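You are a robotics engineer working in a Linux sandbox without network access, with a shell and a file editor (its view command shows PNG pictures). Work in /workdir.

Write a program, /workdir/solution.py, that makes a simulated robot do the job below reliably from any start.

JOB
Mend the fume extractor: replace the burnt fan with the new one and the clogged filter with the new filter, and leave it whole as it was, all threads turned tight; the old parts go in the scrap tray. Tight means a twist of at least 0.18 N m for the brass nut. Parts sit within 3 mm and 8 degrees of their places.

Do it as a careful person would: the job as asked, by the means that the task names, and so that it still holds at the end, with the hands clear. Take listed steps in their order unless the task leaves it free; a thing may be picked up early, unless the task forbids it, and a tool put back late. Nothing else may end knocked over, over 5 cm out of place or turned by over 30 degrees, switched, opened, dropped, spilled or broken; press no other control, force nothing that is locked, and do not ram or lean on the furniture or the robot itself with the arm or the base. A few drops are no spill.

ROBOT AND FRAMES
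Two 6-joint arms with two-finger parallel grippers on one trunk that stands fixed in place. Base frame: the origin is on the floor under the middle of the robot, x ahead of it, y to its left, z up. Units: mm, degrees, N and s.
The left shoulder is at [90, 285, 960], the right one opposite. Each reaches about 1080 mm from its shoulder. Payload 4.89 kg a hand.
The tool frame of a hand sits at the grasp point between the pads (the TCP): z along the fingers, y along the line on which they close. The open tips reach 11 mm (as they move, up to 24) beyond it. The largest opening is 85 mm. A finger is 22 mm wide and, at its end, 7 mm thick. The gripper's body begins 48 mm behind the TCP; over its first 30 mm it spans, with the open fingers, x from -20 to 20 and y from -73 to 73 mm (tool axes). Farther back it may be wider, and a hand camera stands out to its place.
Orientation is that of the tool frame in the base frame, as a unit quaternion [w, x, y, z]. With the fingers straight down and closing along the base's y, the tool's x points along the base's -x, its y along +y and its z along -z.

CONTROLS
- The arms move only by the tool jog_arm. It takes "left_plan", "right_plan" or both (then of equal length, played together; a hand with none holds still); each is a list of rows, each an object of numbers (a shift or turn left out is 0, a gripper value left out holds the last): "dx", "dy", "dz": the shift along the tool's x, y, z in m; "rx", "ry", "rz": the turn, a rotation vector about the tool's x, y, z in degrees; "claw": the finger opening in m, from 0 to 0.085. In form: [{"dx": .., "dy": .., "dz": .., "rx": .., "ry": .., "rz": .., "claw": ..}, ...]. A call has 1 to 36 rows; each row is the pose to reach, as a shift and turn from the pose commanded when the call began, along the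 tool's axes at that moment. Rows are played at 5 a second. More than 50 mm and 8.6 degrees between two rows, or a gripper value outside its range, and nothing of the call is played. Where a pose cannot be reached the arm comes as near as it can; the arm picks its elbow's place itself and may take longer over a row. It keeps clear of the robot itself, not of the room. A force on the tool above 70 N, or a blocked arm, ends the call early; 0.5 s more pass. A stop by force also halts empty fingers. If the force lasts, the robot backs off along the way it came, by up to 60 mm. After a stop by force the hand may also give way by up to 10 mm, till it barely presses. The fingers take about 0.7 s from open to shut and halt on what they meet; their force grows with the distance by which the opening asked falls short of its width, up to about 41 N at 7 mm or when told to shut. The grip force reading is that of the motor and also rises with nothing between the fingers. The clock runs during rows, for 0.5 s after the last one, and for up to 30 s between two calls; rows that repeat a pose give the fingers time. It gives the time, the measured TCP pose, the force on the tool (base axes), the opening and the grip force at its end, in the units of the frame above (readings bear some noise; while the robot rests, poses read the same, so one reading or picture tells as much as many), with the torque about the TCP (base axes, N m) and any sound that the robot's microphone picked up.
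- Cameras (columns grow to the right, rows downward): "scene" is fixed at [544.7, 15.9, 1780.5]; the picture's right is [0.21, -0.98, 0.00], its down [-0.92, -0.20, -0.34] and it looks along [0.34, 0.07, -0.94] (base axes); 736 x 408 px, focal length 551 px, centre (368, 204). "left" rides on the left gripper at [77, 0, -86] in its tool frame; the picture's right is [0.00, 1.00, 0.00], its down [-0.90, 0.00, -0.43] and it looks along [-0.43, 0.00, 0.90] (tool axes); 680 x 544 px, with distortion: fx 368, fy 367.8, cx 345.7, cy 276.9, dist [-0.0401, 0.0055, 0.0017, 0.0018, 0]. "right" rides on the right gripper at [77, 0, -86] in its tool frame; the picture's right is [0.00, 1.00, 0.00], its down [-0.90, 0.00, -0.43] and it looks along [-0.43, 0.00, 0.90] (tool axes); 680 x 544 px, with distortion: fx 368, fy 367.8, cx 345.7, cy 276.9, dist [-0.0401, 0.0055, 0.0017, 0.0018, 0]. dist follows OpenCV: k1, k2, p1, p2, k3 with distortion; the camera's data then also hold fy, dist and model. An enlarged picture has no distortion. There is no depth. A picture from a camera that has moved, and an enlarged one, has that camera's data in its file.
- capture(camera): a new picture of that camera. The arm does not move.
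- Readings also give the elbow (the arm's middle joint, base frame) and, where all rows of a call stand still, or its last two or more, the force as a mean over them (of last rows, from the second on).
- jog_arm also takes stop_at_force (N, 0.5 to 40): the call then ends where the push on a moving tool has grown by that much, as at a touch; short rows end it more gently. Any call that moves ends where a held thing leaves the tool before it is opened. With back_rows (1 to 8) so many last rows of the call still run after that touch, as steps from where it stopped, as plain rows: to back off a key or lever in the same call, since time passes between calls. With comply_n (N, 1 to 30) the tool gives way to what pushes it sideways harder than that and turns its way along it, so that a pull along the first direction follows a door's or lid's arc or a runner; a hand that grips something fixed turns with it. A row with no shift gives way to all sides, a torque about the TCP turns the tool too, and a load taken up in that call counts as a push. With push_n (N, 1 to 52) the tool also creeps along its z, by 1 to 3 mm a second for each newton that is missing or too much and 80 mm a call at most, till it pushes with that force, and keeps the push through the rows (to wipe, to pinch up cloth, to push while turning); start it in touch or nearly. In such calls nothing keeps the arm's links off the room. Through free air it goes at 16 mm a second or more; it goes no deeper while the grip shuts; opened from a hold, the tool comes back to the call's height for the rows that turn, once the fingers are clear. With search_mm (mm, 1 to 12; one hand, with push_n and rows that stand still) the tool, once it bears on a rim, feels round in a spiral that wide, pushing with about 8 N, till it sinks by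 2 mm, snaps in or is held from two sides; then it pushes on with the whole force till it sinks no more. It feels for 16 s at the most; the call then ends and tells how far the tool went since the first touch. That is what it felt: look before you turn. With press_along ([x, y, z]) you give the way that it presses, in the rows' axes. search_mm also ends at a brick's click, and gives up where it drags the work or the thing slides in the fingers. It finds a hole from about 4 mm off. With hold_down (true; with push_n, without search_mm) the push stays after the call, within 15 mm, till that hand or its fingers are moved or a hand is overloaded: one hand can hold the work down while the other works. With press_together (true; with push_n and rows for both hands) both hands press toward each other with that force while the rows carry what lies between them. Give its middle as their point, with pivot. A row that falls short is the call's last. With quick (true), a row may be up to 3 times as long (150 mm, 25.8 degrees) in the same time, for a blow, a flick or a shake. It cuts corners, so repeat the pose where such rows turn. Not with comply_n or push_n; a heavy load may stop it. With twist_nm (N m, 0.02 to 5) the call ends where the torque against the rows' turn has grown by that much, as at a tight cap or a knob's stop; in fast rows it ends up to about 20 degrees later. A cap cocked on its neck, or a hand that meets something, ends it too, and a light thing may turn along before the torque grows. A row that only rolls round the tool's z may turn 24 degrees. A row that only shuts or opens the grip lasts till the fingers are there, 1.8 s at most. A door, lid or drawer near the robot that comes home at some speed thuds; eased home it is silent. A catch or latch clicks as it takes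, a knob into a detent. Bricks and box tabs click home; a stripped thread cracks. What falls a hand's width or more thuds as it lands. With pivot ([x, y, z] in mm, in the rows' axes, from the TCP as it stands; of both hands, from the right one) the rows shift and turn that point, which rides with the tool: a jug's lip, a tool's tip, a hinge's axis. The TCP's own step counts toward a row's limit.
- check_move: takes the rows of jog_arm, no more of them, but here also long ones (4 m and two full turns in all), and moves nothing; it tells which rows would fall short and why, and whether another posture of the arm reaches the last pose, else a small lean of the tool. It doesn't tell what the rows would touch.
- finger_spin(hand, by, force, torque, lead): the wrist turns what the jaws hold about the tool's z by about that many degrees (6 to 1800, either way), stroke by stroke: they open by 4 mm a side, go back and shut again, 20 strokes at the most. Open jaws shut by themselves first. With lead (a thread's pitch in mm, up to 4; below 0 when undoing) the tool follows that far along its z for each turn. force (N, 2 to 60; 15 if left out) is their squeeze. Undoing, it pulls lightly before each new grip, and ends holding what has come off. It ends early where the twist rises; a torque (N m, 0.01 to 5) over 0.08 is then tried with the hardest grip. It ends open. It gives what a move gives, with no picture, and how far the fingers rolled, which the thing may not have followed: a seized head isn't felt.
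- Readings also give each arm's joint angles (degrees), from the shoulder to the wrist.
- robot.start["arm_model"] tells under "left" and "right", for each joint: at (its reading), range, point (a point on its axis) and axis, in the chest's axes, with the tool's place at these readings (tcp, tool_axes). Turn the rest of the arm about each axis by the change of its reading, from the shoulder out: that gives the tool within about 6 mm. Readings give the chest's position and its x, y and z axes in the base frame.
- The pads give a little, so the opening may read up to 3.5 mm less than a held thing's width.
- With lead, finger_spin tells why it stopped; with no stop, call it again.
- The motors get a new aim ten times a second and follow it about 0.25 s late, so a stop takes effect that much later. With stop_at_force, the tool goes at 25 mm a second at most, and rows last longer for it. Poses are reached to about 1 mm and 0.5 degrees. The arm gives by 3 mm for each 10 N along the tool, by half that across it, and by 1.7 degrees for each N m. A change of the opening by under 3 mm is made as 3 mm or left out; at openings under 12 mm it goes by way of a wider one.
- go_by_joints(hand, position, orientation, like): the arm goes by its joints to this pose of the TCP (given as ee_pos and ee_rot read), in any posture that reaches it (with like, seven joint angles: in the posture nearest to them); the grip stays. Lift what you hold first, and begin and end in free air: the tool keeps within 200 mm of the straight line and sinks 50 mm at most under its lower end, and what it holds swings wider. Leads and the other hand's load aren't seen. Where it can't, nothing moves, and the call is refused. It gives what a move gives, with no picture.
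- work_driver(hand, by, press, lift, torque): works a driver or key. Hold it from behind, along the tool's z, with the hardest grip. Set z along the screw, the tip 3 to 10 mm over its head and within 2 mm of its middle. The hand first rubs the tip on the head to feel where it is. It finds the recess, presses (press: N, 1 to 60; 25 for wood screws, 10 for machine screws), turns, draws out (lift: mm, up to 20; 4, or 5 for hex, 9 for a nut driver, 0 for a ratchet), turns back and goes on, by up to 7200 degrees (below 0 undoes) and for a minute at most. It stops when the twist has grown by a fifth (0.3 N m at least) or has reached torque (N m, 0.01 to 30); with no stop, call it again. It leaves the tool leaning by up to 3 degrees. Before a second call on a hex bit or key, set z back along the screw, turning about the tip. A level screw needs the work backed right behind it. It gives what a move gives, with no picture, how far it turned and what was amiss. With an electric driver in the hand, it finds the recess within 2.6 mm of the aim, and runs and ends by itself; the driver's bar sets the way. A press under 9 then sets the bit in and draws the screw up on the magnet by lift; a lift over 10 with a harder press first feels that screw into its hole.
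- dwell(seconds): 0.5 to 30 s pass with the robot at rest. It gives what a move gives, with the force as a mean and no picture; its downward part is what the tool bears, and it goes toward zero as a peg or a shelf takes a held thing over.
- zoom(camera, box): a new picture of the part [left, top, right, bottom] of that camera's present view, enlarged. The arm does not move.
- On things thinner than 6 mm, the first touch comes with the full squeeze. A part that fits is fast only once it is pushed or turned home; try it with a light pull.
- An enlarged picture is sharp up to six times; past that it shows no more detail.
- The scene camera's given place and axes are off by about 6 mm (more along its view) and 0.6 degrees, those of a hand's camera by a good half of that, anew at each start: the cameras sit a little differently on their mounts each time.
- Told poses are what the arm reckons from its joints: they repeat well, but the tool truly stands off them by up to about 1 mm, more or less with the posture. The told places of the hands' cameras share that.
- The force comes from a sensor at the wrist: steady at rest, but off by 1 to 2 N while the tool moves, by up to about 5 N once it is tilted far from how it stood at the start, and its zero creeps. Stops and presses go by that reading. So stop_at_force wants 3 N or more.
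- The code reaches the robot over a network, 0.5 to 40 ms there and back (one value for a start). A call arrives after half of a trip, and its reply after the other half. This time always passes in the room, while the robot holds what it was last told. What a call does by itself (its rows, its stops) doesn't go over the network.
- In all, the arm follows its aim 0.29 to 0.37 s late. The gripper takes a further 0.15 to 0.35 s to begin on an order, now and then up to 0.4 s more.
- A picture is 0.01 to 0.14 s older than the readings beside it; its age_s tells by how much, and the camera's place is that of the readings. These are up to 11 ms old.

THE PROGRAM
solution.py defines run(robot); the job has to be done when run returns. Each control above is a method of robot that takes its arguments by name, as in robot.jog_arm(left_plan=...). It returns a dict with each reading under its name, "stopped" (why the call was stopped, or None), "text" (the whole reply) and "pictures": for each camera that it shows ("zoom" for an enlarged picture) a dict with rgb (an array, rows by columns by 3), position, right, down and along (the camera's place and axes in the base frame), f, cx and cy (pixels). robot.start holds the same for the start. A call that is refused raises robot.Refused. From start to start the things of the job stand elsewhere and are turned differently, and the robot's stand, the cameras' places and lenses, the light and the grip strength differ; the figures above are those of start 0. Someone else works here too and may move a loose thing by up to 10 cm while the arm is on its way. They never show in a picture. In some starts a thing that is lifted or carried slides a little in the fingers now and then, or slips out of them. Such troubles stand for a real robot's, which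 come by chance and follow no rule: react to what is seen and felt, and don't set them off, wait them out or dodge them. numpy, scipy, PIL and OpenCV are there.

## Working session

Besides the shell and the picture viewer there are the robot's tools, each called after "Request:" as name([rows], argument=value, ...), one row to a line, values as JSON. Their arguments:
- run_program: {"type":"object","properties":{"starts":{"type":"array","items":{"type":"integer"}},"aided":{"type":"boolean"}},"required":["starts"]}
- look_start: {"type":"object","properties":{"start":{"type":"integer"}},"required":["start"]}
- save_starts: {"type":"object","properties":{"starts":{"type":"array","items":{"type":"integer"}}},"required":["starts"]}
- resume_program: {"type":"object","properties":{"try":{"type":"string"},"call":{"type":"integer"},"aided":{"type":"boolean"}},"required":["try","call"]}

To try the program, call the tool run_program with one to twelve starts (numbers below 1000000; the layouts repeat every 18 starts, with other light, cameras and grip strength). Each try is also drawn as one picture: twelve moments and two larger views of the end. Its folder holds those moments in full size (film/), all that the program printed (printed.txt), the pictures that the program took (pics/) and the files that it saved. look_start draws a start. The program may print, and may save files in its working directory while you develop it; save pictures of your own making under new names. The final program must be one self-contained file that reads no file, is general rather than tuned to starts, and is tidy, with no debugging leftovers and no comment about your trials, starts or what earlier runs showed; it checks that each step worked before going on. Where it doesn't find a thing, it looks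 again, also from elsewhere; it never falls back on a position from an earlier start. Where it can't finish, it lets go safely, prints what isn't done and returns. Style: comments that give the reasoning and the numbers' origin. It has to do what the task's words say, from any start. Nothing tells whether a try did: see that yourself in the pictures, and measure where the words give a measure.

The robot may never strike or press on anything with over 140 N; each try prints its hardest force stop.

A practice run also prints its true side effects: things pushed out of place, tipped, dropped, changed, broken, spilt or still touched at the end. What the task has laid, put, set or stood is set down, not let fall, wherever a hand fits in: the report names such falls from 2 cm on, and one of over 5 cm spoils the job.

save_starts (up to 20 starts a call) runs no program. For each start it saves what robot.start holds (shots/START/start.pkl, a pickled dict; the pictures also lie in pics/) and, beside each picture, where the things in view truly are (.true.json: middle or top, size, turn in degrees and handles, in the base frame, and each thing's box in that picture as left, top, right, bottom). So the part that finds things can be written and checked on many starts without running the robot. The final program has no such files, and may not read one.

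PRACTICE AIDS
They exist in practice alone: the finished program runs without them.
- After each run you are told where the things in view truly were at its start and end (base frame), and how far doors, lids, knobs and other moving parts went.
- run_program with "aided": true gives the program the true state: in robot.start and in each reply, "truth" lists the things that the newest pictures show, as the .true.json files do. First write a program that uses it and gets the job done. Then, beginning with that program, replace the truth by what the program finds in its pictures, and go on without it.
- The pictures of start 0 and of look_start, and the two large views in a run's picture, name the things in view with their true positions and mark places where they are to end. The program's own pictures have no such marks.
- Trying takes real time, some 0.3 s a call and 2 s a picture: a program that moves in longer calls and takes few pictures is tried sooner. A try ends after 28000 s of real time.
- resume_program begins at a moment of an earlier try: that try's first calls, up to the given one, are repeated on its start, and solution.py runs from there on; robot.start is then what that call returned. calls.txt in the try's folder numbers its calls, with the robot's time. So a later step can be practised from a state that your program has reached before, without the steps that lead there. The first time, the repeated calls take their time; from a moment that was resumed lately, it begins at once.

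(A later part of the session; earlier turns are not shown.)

```bash
cd /workdir && ls -la . src && cat build.sh && wc -l src/*.py && cat src/00_head.py src/10_frames.py src/20_shapes.py
```

```text
.:
total 288
drwxr-xr-x  9 agent agent  4096 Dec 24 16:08 .
drwxr-xr-x 22 root  root   4096 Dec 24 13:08 ..
drwx------  3 agent agent  4096 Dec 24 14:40 .config
-rw-r--r--  1 agent agent  3261 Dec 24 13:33 base.py
-rwxr-xr-x  1 agent agent   277 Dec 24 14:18 build.sh
-rw-r--r--  1 agent agent  3107 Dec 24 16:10 dbg.py
-rw-r--r--  1 agent agent  2199 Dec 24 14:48 dev.py
-rw-r--r--  1 agent agent  2356 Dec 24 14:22 exp_cal.py
-rw-r--r--  1 agent agent   643 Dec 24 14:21 exp_db.py
-rw-r--r--  1 agent agent   335 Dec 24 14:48 exp_survey.py
-rw-r--r--  1 agent agent  2716 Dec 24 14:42 fitdims.py
-rw-r--r--  1 agent agent   633 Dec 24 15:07 js.py
-rw-r--r--  1 agent agent  2905 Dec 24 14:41 mounts.pkl
drwxr-xr-x  2 agent agent  4096 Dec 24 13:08 pics
-rw-r--r--  1 agent agent   561 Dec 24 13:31 psheet.py
-rw-r--r--  1 agent agent  2089 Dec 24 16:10 redo.py
drwxr-xr-x 39 agent agent  4096 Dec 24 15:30 runs
-rw-r--r--  1 agent agent   525 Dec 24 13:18 sheet.py
drwxr-xr-x 20 agent agent  4096 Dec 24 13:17 shots
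-rw-r--r--  1 agent agent 80486 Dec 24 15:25 sol_first_ok.py
-rw-r--r--  1 agent agent 87786 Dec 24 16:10 solution.py
drwxr-xr-x  2 agent agent  4096 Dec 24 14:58 src
drwxr-xr-x  3 agent agent  4096 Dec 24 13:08 start0
-rw-r--r--  1 agent agent   357 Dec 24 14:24 t1.py
-rw-r--r--  1 agent agent  1740 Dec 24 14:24 t2.py
-rw-r--r--  1 agent agent  1046 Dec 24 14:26 t3.py
-rw-r--r--  1 agent agent  1414 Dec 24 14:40 t4.py
-rw-r--r--  1 agent agent  2182 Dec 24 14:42 t5.py
-rw-r--r--  1 agent agent   936 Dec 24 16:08 tray_m.py
drwxr-xr-x  2 agent agent  4096 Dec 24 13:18 view

src:
total 112
drwxr-xr-x 2 agent agent  4096 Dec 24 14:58 .
drwxr-xr-x 9 agent agent  4096 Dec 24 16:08 ..
-rw-r--r-- 1 agent agent   193 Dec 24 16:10 00_head.py
-rw-r--r-- 1 agent agent  2249 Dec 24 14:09 10_frames.py
-rw-r--r-- 1 agent agent  9141 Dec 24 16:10 20_shapes.py
-rw-r--r-- 1 agent agent 18517 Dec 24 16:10 30_sight.py
-rw-r--r-- 1 agent agent  8614 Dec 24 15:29 40_arm.py
-rw-r--r-- 1 agent agent 19318 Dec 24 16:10 50_bench.py
-rw-r--r-- 1 agent agent  9281 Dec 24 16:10 60_plan.py
-rw-r--r-- 1 agent agent 17366 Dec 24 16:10 70_job.py
#!/bin/bash
# build.sh [extra files...]: concatenates src/*.py (+ extras) into solution.py
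cd /workdir; cat src/*.py "$@" > solution.py; python -m pyflakes solution.py 2>/dev/null | head; python -c "import ast;ast.parse(open('/workdir/solution.py').read())"; wc -l solution.py
   13 src/00_head.py
   85 src/10_frames.py
  187 src/20_shapes.py
  360 src/30_sight.py
  180 src/40_arm.py
  375 src/50_bench.py
  163 src/60_plan.py
  380 src/70_job.py
 1743 total
"""Mend the fume extractor."""

import collections
import contextlib
import copy
import functools
import itertools

import cv2
import numpy as np
from scipy.spatial.transform import Rotation


# ----------------------------------------------------------------------------
# Frames. A pose is a 4 x 4 matrix, in mm.
# ----------------------------------------------------------------------------

X, Y, Z = np.eye(3)
inv = np.linalg.inv
norm = np.linalg.norm


def unit(v):
    return v / (norm(v, axis=-1, keepdims=True) + 1e-12)


def pose(position=(0, 0, 0), turn=(0, 0, 0)):
    """A pose from a position and a rotation vector in degrees."""
    T = np.eye(4)
    T[:3, :3] = Rotation.from_rotvec(turn, degrees=True).as_matrix()
    T[:3, 3] = position
    return T


def apply(T, points):
    return np.asarray(points, float) @ T[:3, :3].T + T[:3, 3]


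def shifted(T, by):
    return pose(by) @ T


def at_height(T, z):
    return shifted(T, (z - T[2, 3]) * Z)


def turn_of(T):
    return Rotation.from_matrix(T[:3, :3]).as_rotvec(degrees=True)


def yaw_of(T):
    return np.degrees(np.arctan2(T[1, 0], T[0, 0]))


def angle(a, b):
    return np.degrees(np.arccos(np.clip(unit(a) @ unit(b), -1, 1)))


def tilt_of(T):
    return angle(T[:3, 2], Z)


def swing(a, b):
    """The shortest rotation vector that takes direction a to b."""
    return unit(np.cross(a, b)) * angle(a, b)


def levelled(T):
    return pose(T[:3, 3], yaw_of(T) * Z)


def distance(A, B):
    return norm(A[:3, 3] - B[:3, 3])


def wrap(degrees, period=360):
    return (degrees + period / 2) % period - period / 2


def pointing_down(position, yaw=0, lean=0):
    """Tool pose with the fingers down. At yaw 0 they close along y and the camera
    is on the robot's side; lean tips the hand away from its camera's side."""
    return pose(position, yaw * Z) @ pose(turn=180 * Y) @ pose(turn=lean * Y)


def box_points(low, high, step):
    """Points over the surface of a box."""
    axes = [np.linspace(a, b, int(np.ceil((b - a) / step)) + 1) for a, b in zip(low, high)]
    grid = np.stack(np.meshgrid(*axes), -1).reshape(-1, 3)
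    return grid[(np.isclose(grid, low) | np.isclose(grid, high)).any(1)]


def box_distance(points, low, high):
    """Distance of points from a box, negative inside it."""
    beyond = np.maximum(np.subtract(low, points), np.subtract(points, high))
    return norm(np.maximum(beyond, 0), axis=-1) + np.minimum(beyond.max(-1), 0)


# ----------------------------------------------------------------------------
# The things of the job, as lists of edges. Outer sizes are those of the parts;
# holes, windows and roundings were measured in enlarged pictures.
# ----------------------------------------------------------------------------

def grazing(sight, along, outward):
    """The direction from a rounded edge's axis to where a line of sight grazes it."""
    out = unit(np.cross(along, sight))
    return out * np.sign((out * outward).sum(-1, keepdims=True))


class Shape:
    """Points along a thing's edges, in a frame at its middle with x along its length.

    Each has the edge's direction and the normals of the two faces that meet there.
    A mark (hole, window, label) lies in one face and shows when that face does; an
    outer edge shows as the outline, when just one of its faces does."""

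    def __init__(self, size, colour, turns, two_faced=False):
        self.size, self.half = np.array(size, float), np.array(size) / 2
        self.colour, self.two_faced = colour, two_faced
        self.turns = [pose(turn=360 * k / turns * Z) for k in range(turns)]     # that leave it the same
        self.round = turns > 4
        self.solids = [(-self.half, self.half)]
        self.reach = norm(self.half)
        self.corners = box_points(-self.half, self.half, 999)
        self.points, self.along, self.face_a, self.face_b, self.skin, self.skin_face = np.zeros((6, 0, 3))
        self.rounding, self.skin_colour = np.zeros(0), np.zeros(0, str)

    def add(self, points, along, face_a, face_b=None, rounding=0.0):
        new = points, along, face_a, face_a if face_b is None else face_b
        for name, value in zip(("points", "along", "face_a", "face_b"), new):
            setattr(self, name, np.vstack([getattr(self, name), np.broadcast_to(value, points.shape)]))
        self.rounding = np.append(self.rounding, np.full(len(points), rounding))

    def line(self, a, b, *faces, step=3.0, rounding=0.0):
        count = max(2, int(norm(b - a) / step))
        share = (np.arange(count)[:, None] + 0.5) / count
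        self.add(a + share * (b - a), unit(b - a), *faces, rounding=rounding)

    def circle(self, centre, diameter, face, count=16, outer=False, rounding=0.0):
        turn = 2 * np.pi * (np.arange(count)[:, None] + 0.5) / count
        out = np.cos(turn) * X + np.sin(turn) * Y
        self.add(centre + out * (diameter / 2 - rounding), np.cross(Z, out), face,
                 out if outer else None, rounding)

    def window(self, z, length, width, face, corner=1):
        for side in (-1, 1):
            for across, run in ((X * length, Y * (width - 2 * corner)), (Y * width, X * (length - 2 * corner))):
                middle = side * across / 2 + z * Z
                self.line(middle - run / 2, middle + run / 2, face)

    def box(self, rounding, step=3.0):
        """The twelve rounded edges of the thing's bounding box."""
        inner = self.half - rounding
        for run, a, b in ((X, Y, Z), (Y, Z, X), (Z, X, Y)):
            for sa, sb in itertools.product((-1, 1), repeat=2):
                middle, end = (sa * a + sb * b) * inner, run * (inner - rounding)
                self.line(middle - end, middle + end, sa * a, sb * b, step=step, rounding=rounding)

    def paint(self, points, face, colour=None):
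        """Spots where the thing's colour shows, or another."""
        points = np.array(points, float)
        self.skin = np.vstack([self.skin, points])
        self.skin_face = np.vstack([self.skin_face, np.broadcast_to(face, points.shape)])
        self.skin_colour = np.append(self.skin_colour, [colour or self.colour] * len(points))

    def paint_sides(self, colour=None):
        for side in (-1, 1):
            for face, run in ((X, Y), (Y, X)):
                self.paint([(side * face + s * run) * self.half for s in (-0.6, 0, 0.6)], side * face, colour)

    def paint_ring(self, z, radius, face, colour=None):
        turn = np.radians(np.arange(0, 360, 30) + 10)[:, None]
        self.paint(radius * (np.cos(turn) * X + np.sin(turn) * Y) + z * Z, face, colour)

    def alike(self, T, other):
        """Of the poses that look like T, the one turned most like other."""
        flips = [np.eye(4), pose(turn=180 * X)][:1 + self.two_faced]
        return min((T @ flip @ turn for flip in flips for turn in self.turns),
                   key=lambda S: norm(S[:3, :3] - other[:3, :3]) + 2 * norm(S[:3, 2] - other[:3, 2]))

    def gaps(self, points):
        """The least distance of points (own frame) from each of its solids."""
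        if self.round:
            points = np.outer(norm(points[:, :2], axis=1), X) + points * Z
        return [box_distance(points, *box).min() for box in self.solids]

    def seen_from(self, eye, some=slice(None)):
        """Which edge points show from eye (own frame; or many eyes, n x 1 x 3)."""
        to_eye = eye - self.points[some]
        a, b = ((to_eye * face[some]).sum(-1) - self.rounding[some] for face in (self.face_a, self.face_b))
        mark = (self.face_a == self.face_b).all(-1)[some]
        return np.where(mark, a > 0.25 * norm(to_eye, axis=-1), a * b < 0)

    def outline_points(self, eye):
        """The edge points, moved round their roundings to where the sight grazes them."""
        return self.points + grazing(self.points - eye, self.along, self.face_a + self.face_b) * self.rounding[:, None]


# The studs stand 45 mm to each side of the case's middle and end 91 mm over it;
# the two pins for the fan end 26 mm over it.
STUD_SPAN, STUD_TOP, PIN_TOP = 45.0, 91.0, 26.0


def plate_shape(thickness, colour, bore=None):
    """Duct, filters and grille: 112 x 56 mm with two holes and a bore or a window,
    alike from both sides."""
    shape = Shape((112, 56, thickness), colour, 2, two_faced=True)
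    shape.box(2.0, step=4)
    shape.paint_sides()
    for side in (-1, 1):
        z = side * thickness / 2
        for end in (-1, 1):
            shape.circle(end * STUD_SPAN * X + z * Z, 7.2, side * Z)
            shape.paint([(end * x, y, z) for x in (37, 45, 53) for y in (-24, -18, 18, 24)], side * Z)
        shape.paint([(x, y, z) for x in (-24, -8, 8, 24) for y in (-25.5, 25.5)], side * Z)
        if bore:
            shape.circle(z * Z, bore, side * Z, count=48)
        else:
            shape.window(z, 65.7, 45.7, side * Z)
    return shape


def fan_shape(blades, frame):
    """50 x 50 x 20 mm with four corner holes, open on top and shut below."""
    shape = Shape((50, 50, 20), blades, 4)
    shape.box(2.0)
    for side, x, y in itertools.product((-1, 1), repeat=3):
        shape.circle(np.array([20 * x, 20 * y, 10 * side]), 4.2, side * Z, count=12)
    shape.circle(10 * Z, 46, Z, count=40)
    shape.circle(9.2 * Z, 18.1, Z, count=24)
    shape.paint_ring(6, 15, Z)
    shape.paint_ring(-10, 15, -Z, frame)
    shape.paint_sides(frame)
    return shape


def nut_shape():
    """A knurled head, 26 mm across and 9 mm high, on a hub of 6 mm."""
    shape = Shape((26, 26, 15), "yellow", 12)
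    shape.circle(7.5 * Z, 6.4, Z, count=24)
    shape.circle(-7.5 * Z, 6.4, -Z, count=24)
    shape.circle(-7.5 * Z, 13, -Z, count=24)
    shape.circle(6.1 * Z, 26, Z, count=48, outer=True, rounding=1.4)
    shape.circle(-1.0 * Z, 26, -Z, count=48, outer=True, rounding=1.4)
    shape.paint_ring(7.5, 8, Z)
    shape.paint_ring(-1.5, 10, -Z)
    return shape


def top_shape(plate, nuts):
    """A plate on the studs with nuts, given as (shape, place), less the edges that they may cover."""
    shape = Shape(plate.size, plate.colour, 2)
    for part, offset in [(plate, 0 * X)] + nuts:
        keep = (np.hypot(np.abs(part.points[:, 0]) - STUD_SPAN, part.points[:, 1]) > 19) & (part.face_a[:, 2] >= 0)
        keep |= (part is plate) & (np.abs(part.points[:, 1]) > 22)
        shape.add(part.points[keep] + offset, part.along[keep], part.face_a[keep], part.face_b[keep], part.rounding[keep])
        top = part.skin_face[:, 2] > 0
        shape.paint(part.skin[top] + offset, Z, part.colour)
    return shape


def case_shape():
    """160 x 96 x 36 mm; white on grey looks 0.3 mm larger."""
    shape = Shape((160.3, 96.3, 36), "white", 2)
    shape.box(4.5)
    shape.paint([(x, y, 18) for x in (-70, 70) for y in (-38, -19, 0, 19, 38)], Z)
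    shape.paint([(x, y, 18) for x in (-45, -15, 15, 45) for y in (-40, 40)], Z)
    shape.solids += [((x - 3, -3, 18), (x + 3, 3, STUD_TOP)) for x in (-STUD_SPAN, STUD_SPAN)]
    return shape


def tray_shape():
    """210 x 110 x 24 mm, with a floor of 4 mm. Only its rim is sharp; that is 2.7 mm
    wide, and the walls thicken to 5 mm below it."""
    shape = Shape((210, 110, 24), "red", 2)
    shape.window(12, 210, 110, Z, corner=10)
    shape.window(12, 204.6, 104.6, Z, corner=10)
    shape.paint([(x, y, 12) for x in (-97, -60, -20, 20, 60, 97) for y in (-47, -16, 16, 47)], Z)
    shape.solids = [(-shape.half, (105, 55, -8))]
    for side in (-1, 1):
        shape.solids += [((102.5 * side - 2.5, -55, -12), (102.5 * side + 2.5, 55, 12)),
                         ((-105, 52.5 * side - 2.5, -12), (105, 52.5 * side + 2.5, 12))]
    return shape
```

```bash
cd /workdir && cat src/30_sight.py
```

```text
# ----------------------------------------------------------------------------
# Seeing: a shape's edges are laid over pictures and moved till they match.
# ----------------------------------------------------------------------------

def pick_pixels(image, uv):
    """Bilinear samples of an image at pixel places of any array shape."""
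    flat = np.nan_to_num(uv.reshape(-1, 2)).astype(np.float32)
    padded = np.pad(flat, ((0, 1024 - len(flat) % 1024), (0, 0))).reshape(-1, 1024, 2)
    values = cv2.remap(image, padded, None, cv2.INTER_LINEAR, borderMode=cv2.BORDER_REPLICATE)
    return values.reshape((-1,) + image.shape[2:])[:len(flat)].reshape(uv.shape[:-1] + image.shape[2:])


def camera_pose(picture):
    T = np.eye(4)
    axes = np.array([picture[k] for k in ("right", "down", "along")]).T
    T[:3, :3], T[:3, 3] = Rotation.from_matrix(axes).as_matrix(), picture["position"]
    return T


class View:
    """One picture. Its camera stands at carrier @ mount; hidden marks what fingers cover."""

    def __init__(self, picture, carrier, mount):
        self.carrier, self.mount = carrier, mount
        self.image = picture["rgb"].astype(np.float32)
        self.focal = np.array([picture["f"], picture.get("fy", picture["f"])])
        self.centre = np.array([picture["cx"], picture["cy"]])
        self.lens = np.array(picture.get("dist", np.zeros(5)), float)
        self.size = np.array(self.image.shape[1::-1])
        self.hidden = np.zeros(self.image.shape[:2], np.float32)
        self.cache = {}

    @property
    def T(self):
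        return self.carrier @ self.mount

    def from_tool(self):
        """This view in the frame of the tool that carries the camera."""
        view = copy.copy(self)
        view.carrier = np.eye(4)
        return view

    def mounted(self, mount):
        view = copy.copy(self)
        view.mount = mount
        return view

    def pixels(self, local):
        """Pixel places of points in the camera's frame (OpenCV's lens model)."""
        xy = np.clip(local[..., :2] / np.maximum(local[..., 2:], 1.0), -1.6, 1.6)
        x, y, r2 = xy[..., 0], xy[..., 1], (xy ** 2).sum(-1)
        k1, k2, p1, p2, k3 = self.lens
        radial = 1 + r2 * (k1 + r2 * (k2 + r2 * k3))
        bent = np.stack([x * radial + 2 * p1 * x * y + p2 * (r2 + 2 * x * x),
                         y * radial + 2 * p2 * x * y + p1 * (r2 + 2 * y * y)], -1)
        return bent * self.focal + self.centre

    def project(self, points):
        return self.pixels(apply(inv(self.T), points))

    def rays(self, uv):
        """Directions of sight through pixels; the slight distortion is left out."""
        return np.column_stack([(uv - self.centre) / self.focal, np.ones(len(uv))]) @ self.T[:3, :3].T

    def shows(self, uv):
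        inside = ((uv > 3) & (uv < self.size - 4)).all(-1)
        return inside & (pick_pixels(self.hidden, uv) < 0.5)

    def scale_at(self, point):
        """Pixels to the mm at a point."""
        return self.focal[0] / max(apply(inv(self.T), point)[2], 30.0)

    def covering(self, solids):
        """This view with convex solids (each a list of corners) marked as hiding."""
        view = copy.copy(self)
        view.hidden = self.hidden.copy()
        for corners in solids:
            hull = cv2.convexHull(np.round(self.project(corners)).astype(np.int32))
            cv2.fillConvexPoly(view.hidden, hull, 1.0)
        return view

    def past(self, shape, T, others):
        """This view with those of the other (shape, pose) masked that stand before a shape at T."""
        solids = []
        for other, place in others:
            corners, eye = apply(inv(place) @ T, shape.corners), apply(inv(place), self.T[:3, 3])
            # The other's face that parts the two; from the shape's side of it, it hides nothing.
            gaps = np.concatenate([corners.min(0) - other.half, -corners.max(0) - other.half])
            if np.concatenate([eye - other.half, -eye - other.half])[gaps.argmax()] < 0:
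                solids.append(apply(place, other.corners))
        return self.covering([s for s in solids if apply(inv(self.T), s)[:, 2].min() > 20])

    def smooth(self):
        if "smooth" not in self.cache:
            self.cache["smooth"] = cv2.GaussianBlur(self.image, (0, 0), 0.8)
        return self.cache["smooth"]

    def colour(self, name):
        """Where the picture has a colour of COLOURS, as a map of 0 to 1."""
        if "hsv" not in self.cache:
            hsv = cv2.cvtColor(self.smooth() / 255, cv2.COLOR_RGB2HSV)
            # The mat makes up most of what is grey, so it gives the measure of brightness.
            grey = hsv[(hsv[..., 1] < 0.3) & (self.hidden < 0.5), 2]
            hsv[..., 2] /= max(np.percentile(grey, 40), 0.05) if len(grey) else 0.3
            self.cache["hsv"] = hsv
        if name not in self.cache:
            hue, saturation, value = np.moveaxis(self.cache["hsv"], -1, 0)
            (h0, h1), (s0, s1), (v0, v1) = COLOURS[name]
            mask = ((hue - h0) % 360 <= h1 - h0) & (saturation >= s0) & (saturation <= s1) & (value >= v0) & (value <= v1)
            self.cache[name] = mask.astype(np.float32)
        return self.cache[name]

    def edge_field(self, spread):
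        """Thin edges as doubled-angle direction vectors, smeared over spread pixels.

        A point on an edge reads about 1 along the edge's normal and -1 across it,
        so clutter of all directions cancels."""
        spread = round(max(spread, 0.8), 1)
        if "edges" not in self.cache:
            image = cv2.GaussianBlur(self.image, (0, 0), 1.1)
            light = image.mean(-1, keepdims=True) + DARK
            gx, gy = (cv2.Sobel(image, cv2.CV_32F, *d, scale=1 / 8) / light for d in ((1, 0), (0, 1)))
            field = np.dstack([(gx * gx - gy * gy).mean(-1), 2 * (gx * gy).mean(-1)])
            strength = np.sqrt(norm(field, axis=-1))
            thin = cv2.Canny((gx * 2000).astype(np.int16), (gy * 2000).astype(np.int16), 20, 30, L2gradient=True)
            weight = (thin > 0) * np.clip(strength / 0.035, 0, 1)
            self.cache["edges"] = (unit(field) * weight[..., None]).astype(np.float32)
        if self.cache.get("spread") != spread:
            self.cache.update(spread=spread, field=cv2.GaussianBlur(self.cache["edges"], (0, 0), spread) * (2.5 * spread))
        return self.cache["field"]


# Ranges of hue, saturation and brightness (the mat's is 1), wide enough for any colour cast.
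COLOURS = {
    "teal": ((160, 203), (0.3, 1), (0.25, 9)),
    "blue": ((203, 232), (0.45, 1), (0.25, 9)),
    "yellow": ((34, 62), (0.52, 1), (0.4, 9)),
    "red": ((-15, 12), (0.45, 1), (0.4, 9)),
    "tan": ((22, 55), (0.15, 0.55), (0.5, 9)),
    "brown": ((-5, 36), (0.25, 1), (0, 1.1)),
    "white": ((0, 360), (0, 0.24), (1.2, 99)),
    "grey": ((0, 360), (0, 0.36), (0.5, 1.6)),
    "black": ((0, 360), (0, 0.6), (0, 0.7)),
}
DARK = 25.0     # added to the brightness in contrasts, so that grain in the dark counts little
Match = collections.namedtuple("Match", "view points normals targets found strength")


def match_edges(shape, T, view, within):
    """For each edge point in view, the best edge within so many mm along its normal."""
    eye = apply(inv(T), view.T[:3, 3])
    points = shape.outline_points(eye)
    uv = view.project(apply(T, points))
    keep = shape.seen_from(eye) & view.shows(uv)
    points, uv = points[keep], uv[keep]
    if not keep.any():
        return Match(view, points, uv, uv, np.zeros(0, bool), np.zeros(0))
    along = unit(view.project(apply(T, points + 0.1 * shape.along[keep])) - uv)
    normals = along[:, ::-1] * (1, -1)
    span = max(2.0, within * view.scale_at(T[:3, 3]))
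    steps = np.arange(-np.ceil(span) - 1, np.ceil(span) + 1.1, 0.5)
    line = uv[:, None] + steps[:, None] * normals[:, None]
    profile = np.mean([pick_pixels(view.smooth(), line + s * along[:, None]) for s in (-1, 0, 1)], 0)
    slope = norm(profile[:, 2:] - profile[:, :-2], axis=-1) / np.sqrt(3)
    contrast = (slope / (profile[:, 1:-1].mean(-1) + DARK))[:, 1:-1]
    before, here, after, offsets = slope[:, :-2], slope[:, 1:-1], slope[:, 2:], steps[2:-2]
    peak = (here >= before) & (here > after) & (contrast > 0.012)
    strength = peak * np.sqrt(np.minimum(contrast / 0.15, 1))
    best = np.arange(len(uv)), (strength * np.exp(-(offsets / span) ** 2)).argmax(1)
    bend = np.minimum(before[best] - 2 * here[best] + after[best], -1e-6)
    offset = offsets[best[1]] + 0.25 * np.clip((before[best] - after[best]) / bend, -1, 1)
    return Match(view, points, normals, uv + offset[:, None] * normals, peak[best], strength[best])


def misses(matches, T, mount=None):
    """How far each matched edge point is off its edge in the picture, in mm."""
    off = []
    for m in matches:
        camera = m.view.T if mount is None else m.view.carrier @ mount
        uv = m.view.pixels(apply(inv(camera) @ T, m.points))
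        off.append(((uv - m.targets) * m.normals).sum(-1) / m.view.scale_at(T[:3, 3]))
    return np.concatenate(off)


def robust_step(residuals, x, leeway, found, tolerance):
    """Gauss-Newton with Tukey's weights; leeway is how far each unknown may stray from 0.

    Neighbouring edge points err alike, so each counts as if good to 1 mm only."""
    prior = 1 / np.square(leeway)
    for _ in range(3):
        r = residuals(x)
        J = np.stack([(residuals(x + 0.01 * e) - r) / 0.01 for e in np.eye(len(x))], 1)
        weight = found * np.maximum(1 - (r / tolerance) ** 2, 0) ** 2
        x = x - np.linalg.solve(J.T @ (weight[:, None] * J) + np.diag(prior), J.T @ (weight * r) + prior * x)
    return x


def nudged(T, x):
    """T shifted by x[:3] and turned about its own middle by x[3:], in the base's axes.
    Takes stacks of either as well."""
    x = np.asarray(x, float)
    out = np.array(np.broadcast_to(T, np.broadcast_shapes(T.shape, x.shape[:-1] + (4, 4))))
    out[..., :3, :3] = Rotation.from_rotvec(x[..., 3:6], degrees=True).as_matrix() @ T[..., :3, :3]
    out[..., :3, 3] += x[..., :3]
    return out


# Which ways a pose is open: shifts along x, y, z and turns about them.
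FREE = np.ones(6)
UPRIGHT = np.array([1, 1, 1, 1e-3, 1e-3, 1])
LEVEL = np.array([1, 1, 1e-3, 1e-3, 1e-3, 1])
# share and count: of the edge points in view that match; strength: the share, weighted by contrast.
Fit = collections.namedtuple("Fit", "T share count colour strength")
NO_FIT = Fit(None, 0.0, 0, 0.0, 0.0)


def good(fit):
    """A right pose matches 70 to 95 % of its edges, chance ones under half."""
    return fit.share > 0.55 and fit.count > 40 and fit.colour > 0.4


def refine(shape, start, views, ways=FREE, reaches=(2.0, 1.4, 1.0, 0.7, 0.5, 0.4)):
    """Pull a nearly right pose onto the edges, reaching out ever less far (mm)."""
    x = np.zeros(6)
    pixel = max(1 / view.scale_at(start[:3, 3]) for view in views)
    for reach in reaches:
        matches = [match_edges(shape, nudged(start, x), view, reach) for view in views]
        found = np.concatenate([m.found for m in matches])
        if found.sum() < 20:
            return NO_FIT
        x = robust_step(lambda x: misses(matches, nudged(start, x)), x, 5 * ways, found, max(reach, 1.2 * pixel))
    T = nudged(start, x)
    close = found & (np.abs(misses(matches, T)) < max(0.3, 0.6 * pixel))
    colour = max(colour_scores(shape, T[None], view)[0] for view in views)
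    return Fit(T, close.mean(), int(close.sum()), colour, (close * np.concatenate([m.strength for m in matches])).mean())


def in_camera(view, poses, *vectors):
    """Eyes in the frames of a stack of poses, and (points, directions...) in the camera's frame."""
    local = (inv(view.T) @ poses).astype(np.float32)
    turned = [v.astype(np.float32) @ local[:, :3, :3].transpose(0, 2, 1) for v in vectors]
    turned[0] += local[:, None, :3, 3]
    return (-local[:, None, :3, 3] @ local[:, :3, :3], *turned)


def colour_scores(shape, poses, view):
    """For each pose, the share of the shape's spots that have their colour."""
    eyes, points = in_camera(view, poses, shape.skin)
    uv = view.pixels(points)
    facing = np.maximum((unit(eyes - shape.skin) * shape.skin_face).sum(-1), 0)
    weight = facing * view.shows(uv)
    right = sum((shape.skin_colour == name) * pick_pixels(view.colour(name), uv) for name in set(shape.skin_colour))
    return (right * weight).sum(1) / np.maximum(weight.sum(1), 0.4 * facing.sum(1) + 1e-6)


def edge_scores(shape, poses, view, spread, stride):
    """For each pose, how well every stride-th edge point lies on an edge, within spread pixels."""
    some = slice(None, None, stride)
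    eyes, points, along, outward = in_camera(view, poses, shape.points[some], shape.along[some],
                                             (shape.face_a + shape.face_b)[some])
    uv = view.pixels(points + grazing(points, along, outward) * shape.rounding[some, None].astype(np.float32))
    dx, dy = np.moveaxis(unit(along[..., :2] * points[..., 2:] - points[..., :2] * along[..., 2:]), -1, 0)
    field = pick_pixels(view.edge_field(spread), uv)
    response = np.clip(field[..., 0] * (dy * dy - dx * dx) - field[..., 1] * 2 * dx * dy, -0.2, 1)
    facing = shape.seen_from(eyes, some)
    seen = facing & view.shows(uv)
    return (response * seen).sum(1) / np.maximum(seen.sum(1), 0.6 * facing.sum(1) + 1)


def search(shape, poses, views, ways=FREE):
    """The best fit that grows out of a stack of rough poses.

    The best of them are shaken at random, ever less, on ever sharper edges.
    The first is the expected pose, where there is one. It wins unless another is clearly
    better, so a pose does not drift along edges that leave it open."""
    rng = np.random.default_rng(len(poses))
    first, middle = poses[0], np.median(poses[:, :3, 3], axis=0)
    ways = ways * np.repeat([1, 70 / shape.reach], 3)

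    def merits(poses, blur, stride):
        return sum(edge_scores(shape, poses, view, blur * view.scale_at(middle), stride)
                   + 0.5 * colour_scores(shape, poses, view) for view in views)

    coarse = min(3.5, shape.reach / 9)
    for blur, keep, stride in ((coarse, 120, 5), (0.7 * coarse, 50, 3), (0.45 * coarse, 20, 3), (0.25 * coarse, 8, 2)):
        merit = merits(poses, blur, stride)
        best = np.argsort(-merit)[:keep]
        poses, merit = poses[best], merit[best]
        for _ in range(8):
            tries = 240 // len(poses)
            steps = rng.normal(size=(tries * len(poses), 6)) * (rng.random((tries * len(poses), 6)) < 0.5)
            new = nudged(np.tile(poses, (tries, 1, 1)), steps * ways * blur)
            # Depth shows least, so it gets larger steps of its own, along the line of sight.
            sight = unit(new[:, :3, 3] - views[0].T[:3, 3])
            new[:, :3, 3] += sight * rng.normal(size=(len(new), 1)) * 1.5 * blur * ways[2]
            gain = merits(new, blur, stride).reshape(tries, -1)
            pick, each = gain.argmax(0), np.arange(len(poses))
            better = gain[pick, each] > merit
            poses[better] = new.reshape(tries, -1, 4, 4)[pick, each][better]
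            merit = np.maximum(merit, gain[pick, each])
    fits = [refine(shape, T, views, np.minimum(ways, 1)) for T in [first, *poses[np.argsort(-merit)[:4]]]]
    best = max(fits, key=lambda fit: fit.count * fit.strength * (0.3 + fit.colour))
    as_good = fits[0].strength > 0.92 * best.strength and fits[0].count > 0.5 * best.count
    return fits[0] if as_good and fits[0].colour > 0.5 * best.colour else best


def scattered(T, shift, turn, ways=FREE, count=600):
    """T and random poses round it, by about shift mm and turn degrees."""
    steps = np.random.default_rng(count).normal(size=(count, 6)) * np.repeat([shift, turn], 3) * ways
    steps[0] = 0
    return nudged(T, steps)


def colour_seeds(shape, view, rests, middle, radius, count=6000):
    """Rough poses that put a spot of the shape on a pixel of its colour, near middle.

    rests is a stack of poses that gives the heights and attitudes to choose from."""
    rng = np.random.default_rng(count)
    poses = nudged(rests[rng.integers(len(rests), size=count)], np.outer(rng.uniform(0, 360, count), np.eye(6)[5]))
    upward = poses[:, 2, :3] @ shape.skin_face.T + rng.random((count, len(shape.skin)))
    spot = upward.argmax(1)
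    eye, found = view.T[:3, 3], []
    for name in set(shape.skin_colour):
        rows, columns = np.nonzero(cv2.erode(view.colour(name), np.ones((2, 2))) > view.hidden)
        rays = view.rays(np.stack([columns, rows], 1)[rng.permutation(len(rows))[:20000]])
        level = eye + rays * ((middle[2] - eye[2]) / np.minimum(rays[:, 2:], -0.05))
        rays = rays[norm(level - middle, axis=1) < radius + shape.reach]
        mine = shape.skin_colour[spot] == name
        if len(rays) and mine.any():
            rays, T = rays[rng.integers(len(rays), size=mine.sum())], poses[mine]
            lever = (T[:, :3, :3] @ shape.skin[spot[mine], :, None])[..., 0]
            T[:, :3, 3] = eye + rays * ((T[:, 2, 3] + lever[:, 2] - eye[2]) / rays[:, 2])[:, None] - lever
            found.append(T)
    return np.concatenate(found) if found else np.zeros((0, 4, 4))


def solve_mount(mount, parts, sightings):
    """Where a hand's camera truly sits, from one thing seen out of several attitudes.

    parts lists the thing's (shape, pose in it), sightings each picture's (views of these
    parts, pose as seen in it). Only the true mount makes them agree. Returns it with the
    thing's pose and the share of edges that then match."""
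    start = levelled(sightings[0][1])
    x, leeway = np.zeros(12), np.concatenate([[5, 5, 5, 0.5, 0.5, 0.5], 20 * UPRIGHT])
    matches = [[match_edges(shape, T @ place, views[k], 0.5) for views, T in sightings]
               for k, (shape, place) in enumerate(parts)]

    def residuals(x):
        return np.concatenate([misses(each, nudged(start, x[6:]) @ place, nudged(mount, x[:6]))
                               for each, (_, place) in zip(matches, parts)])

    for tolerance in (40, 4, 1.5, 1.0, 0.7, 0.5):
        if tolerance < 1.5:
            matches = [[match_edges(shape, nudged(start, x[6:]) @ place, m.view.mounted(nudged(mount, x[:6])), tolerance)
                        for m in each] for each, (shape, place) in zip(matches, parts)]
        found = np.concatenate([m.found for each in matches for m in each])
        x = robust_step(residuals, x, leeway, found, tolerance)
    return nudged(mount, x[:6]), levelled(nudged(start, x[6:])), (found & (np.abs(residuals(x)) < 0.35)).mean()
```

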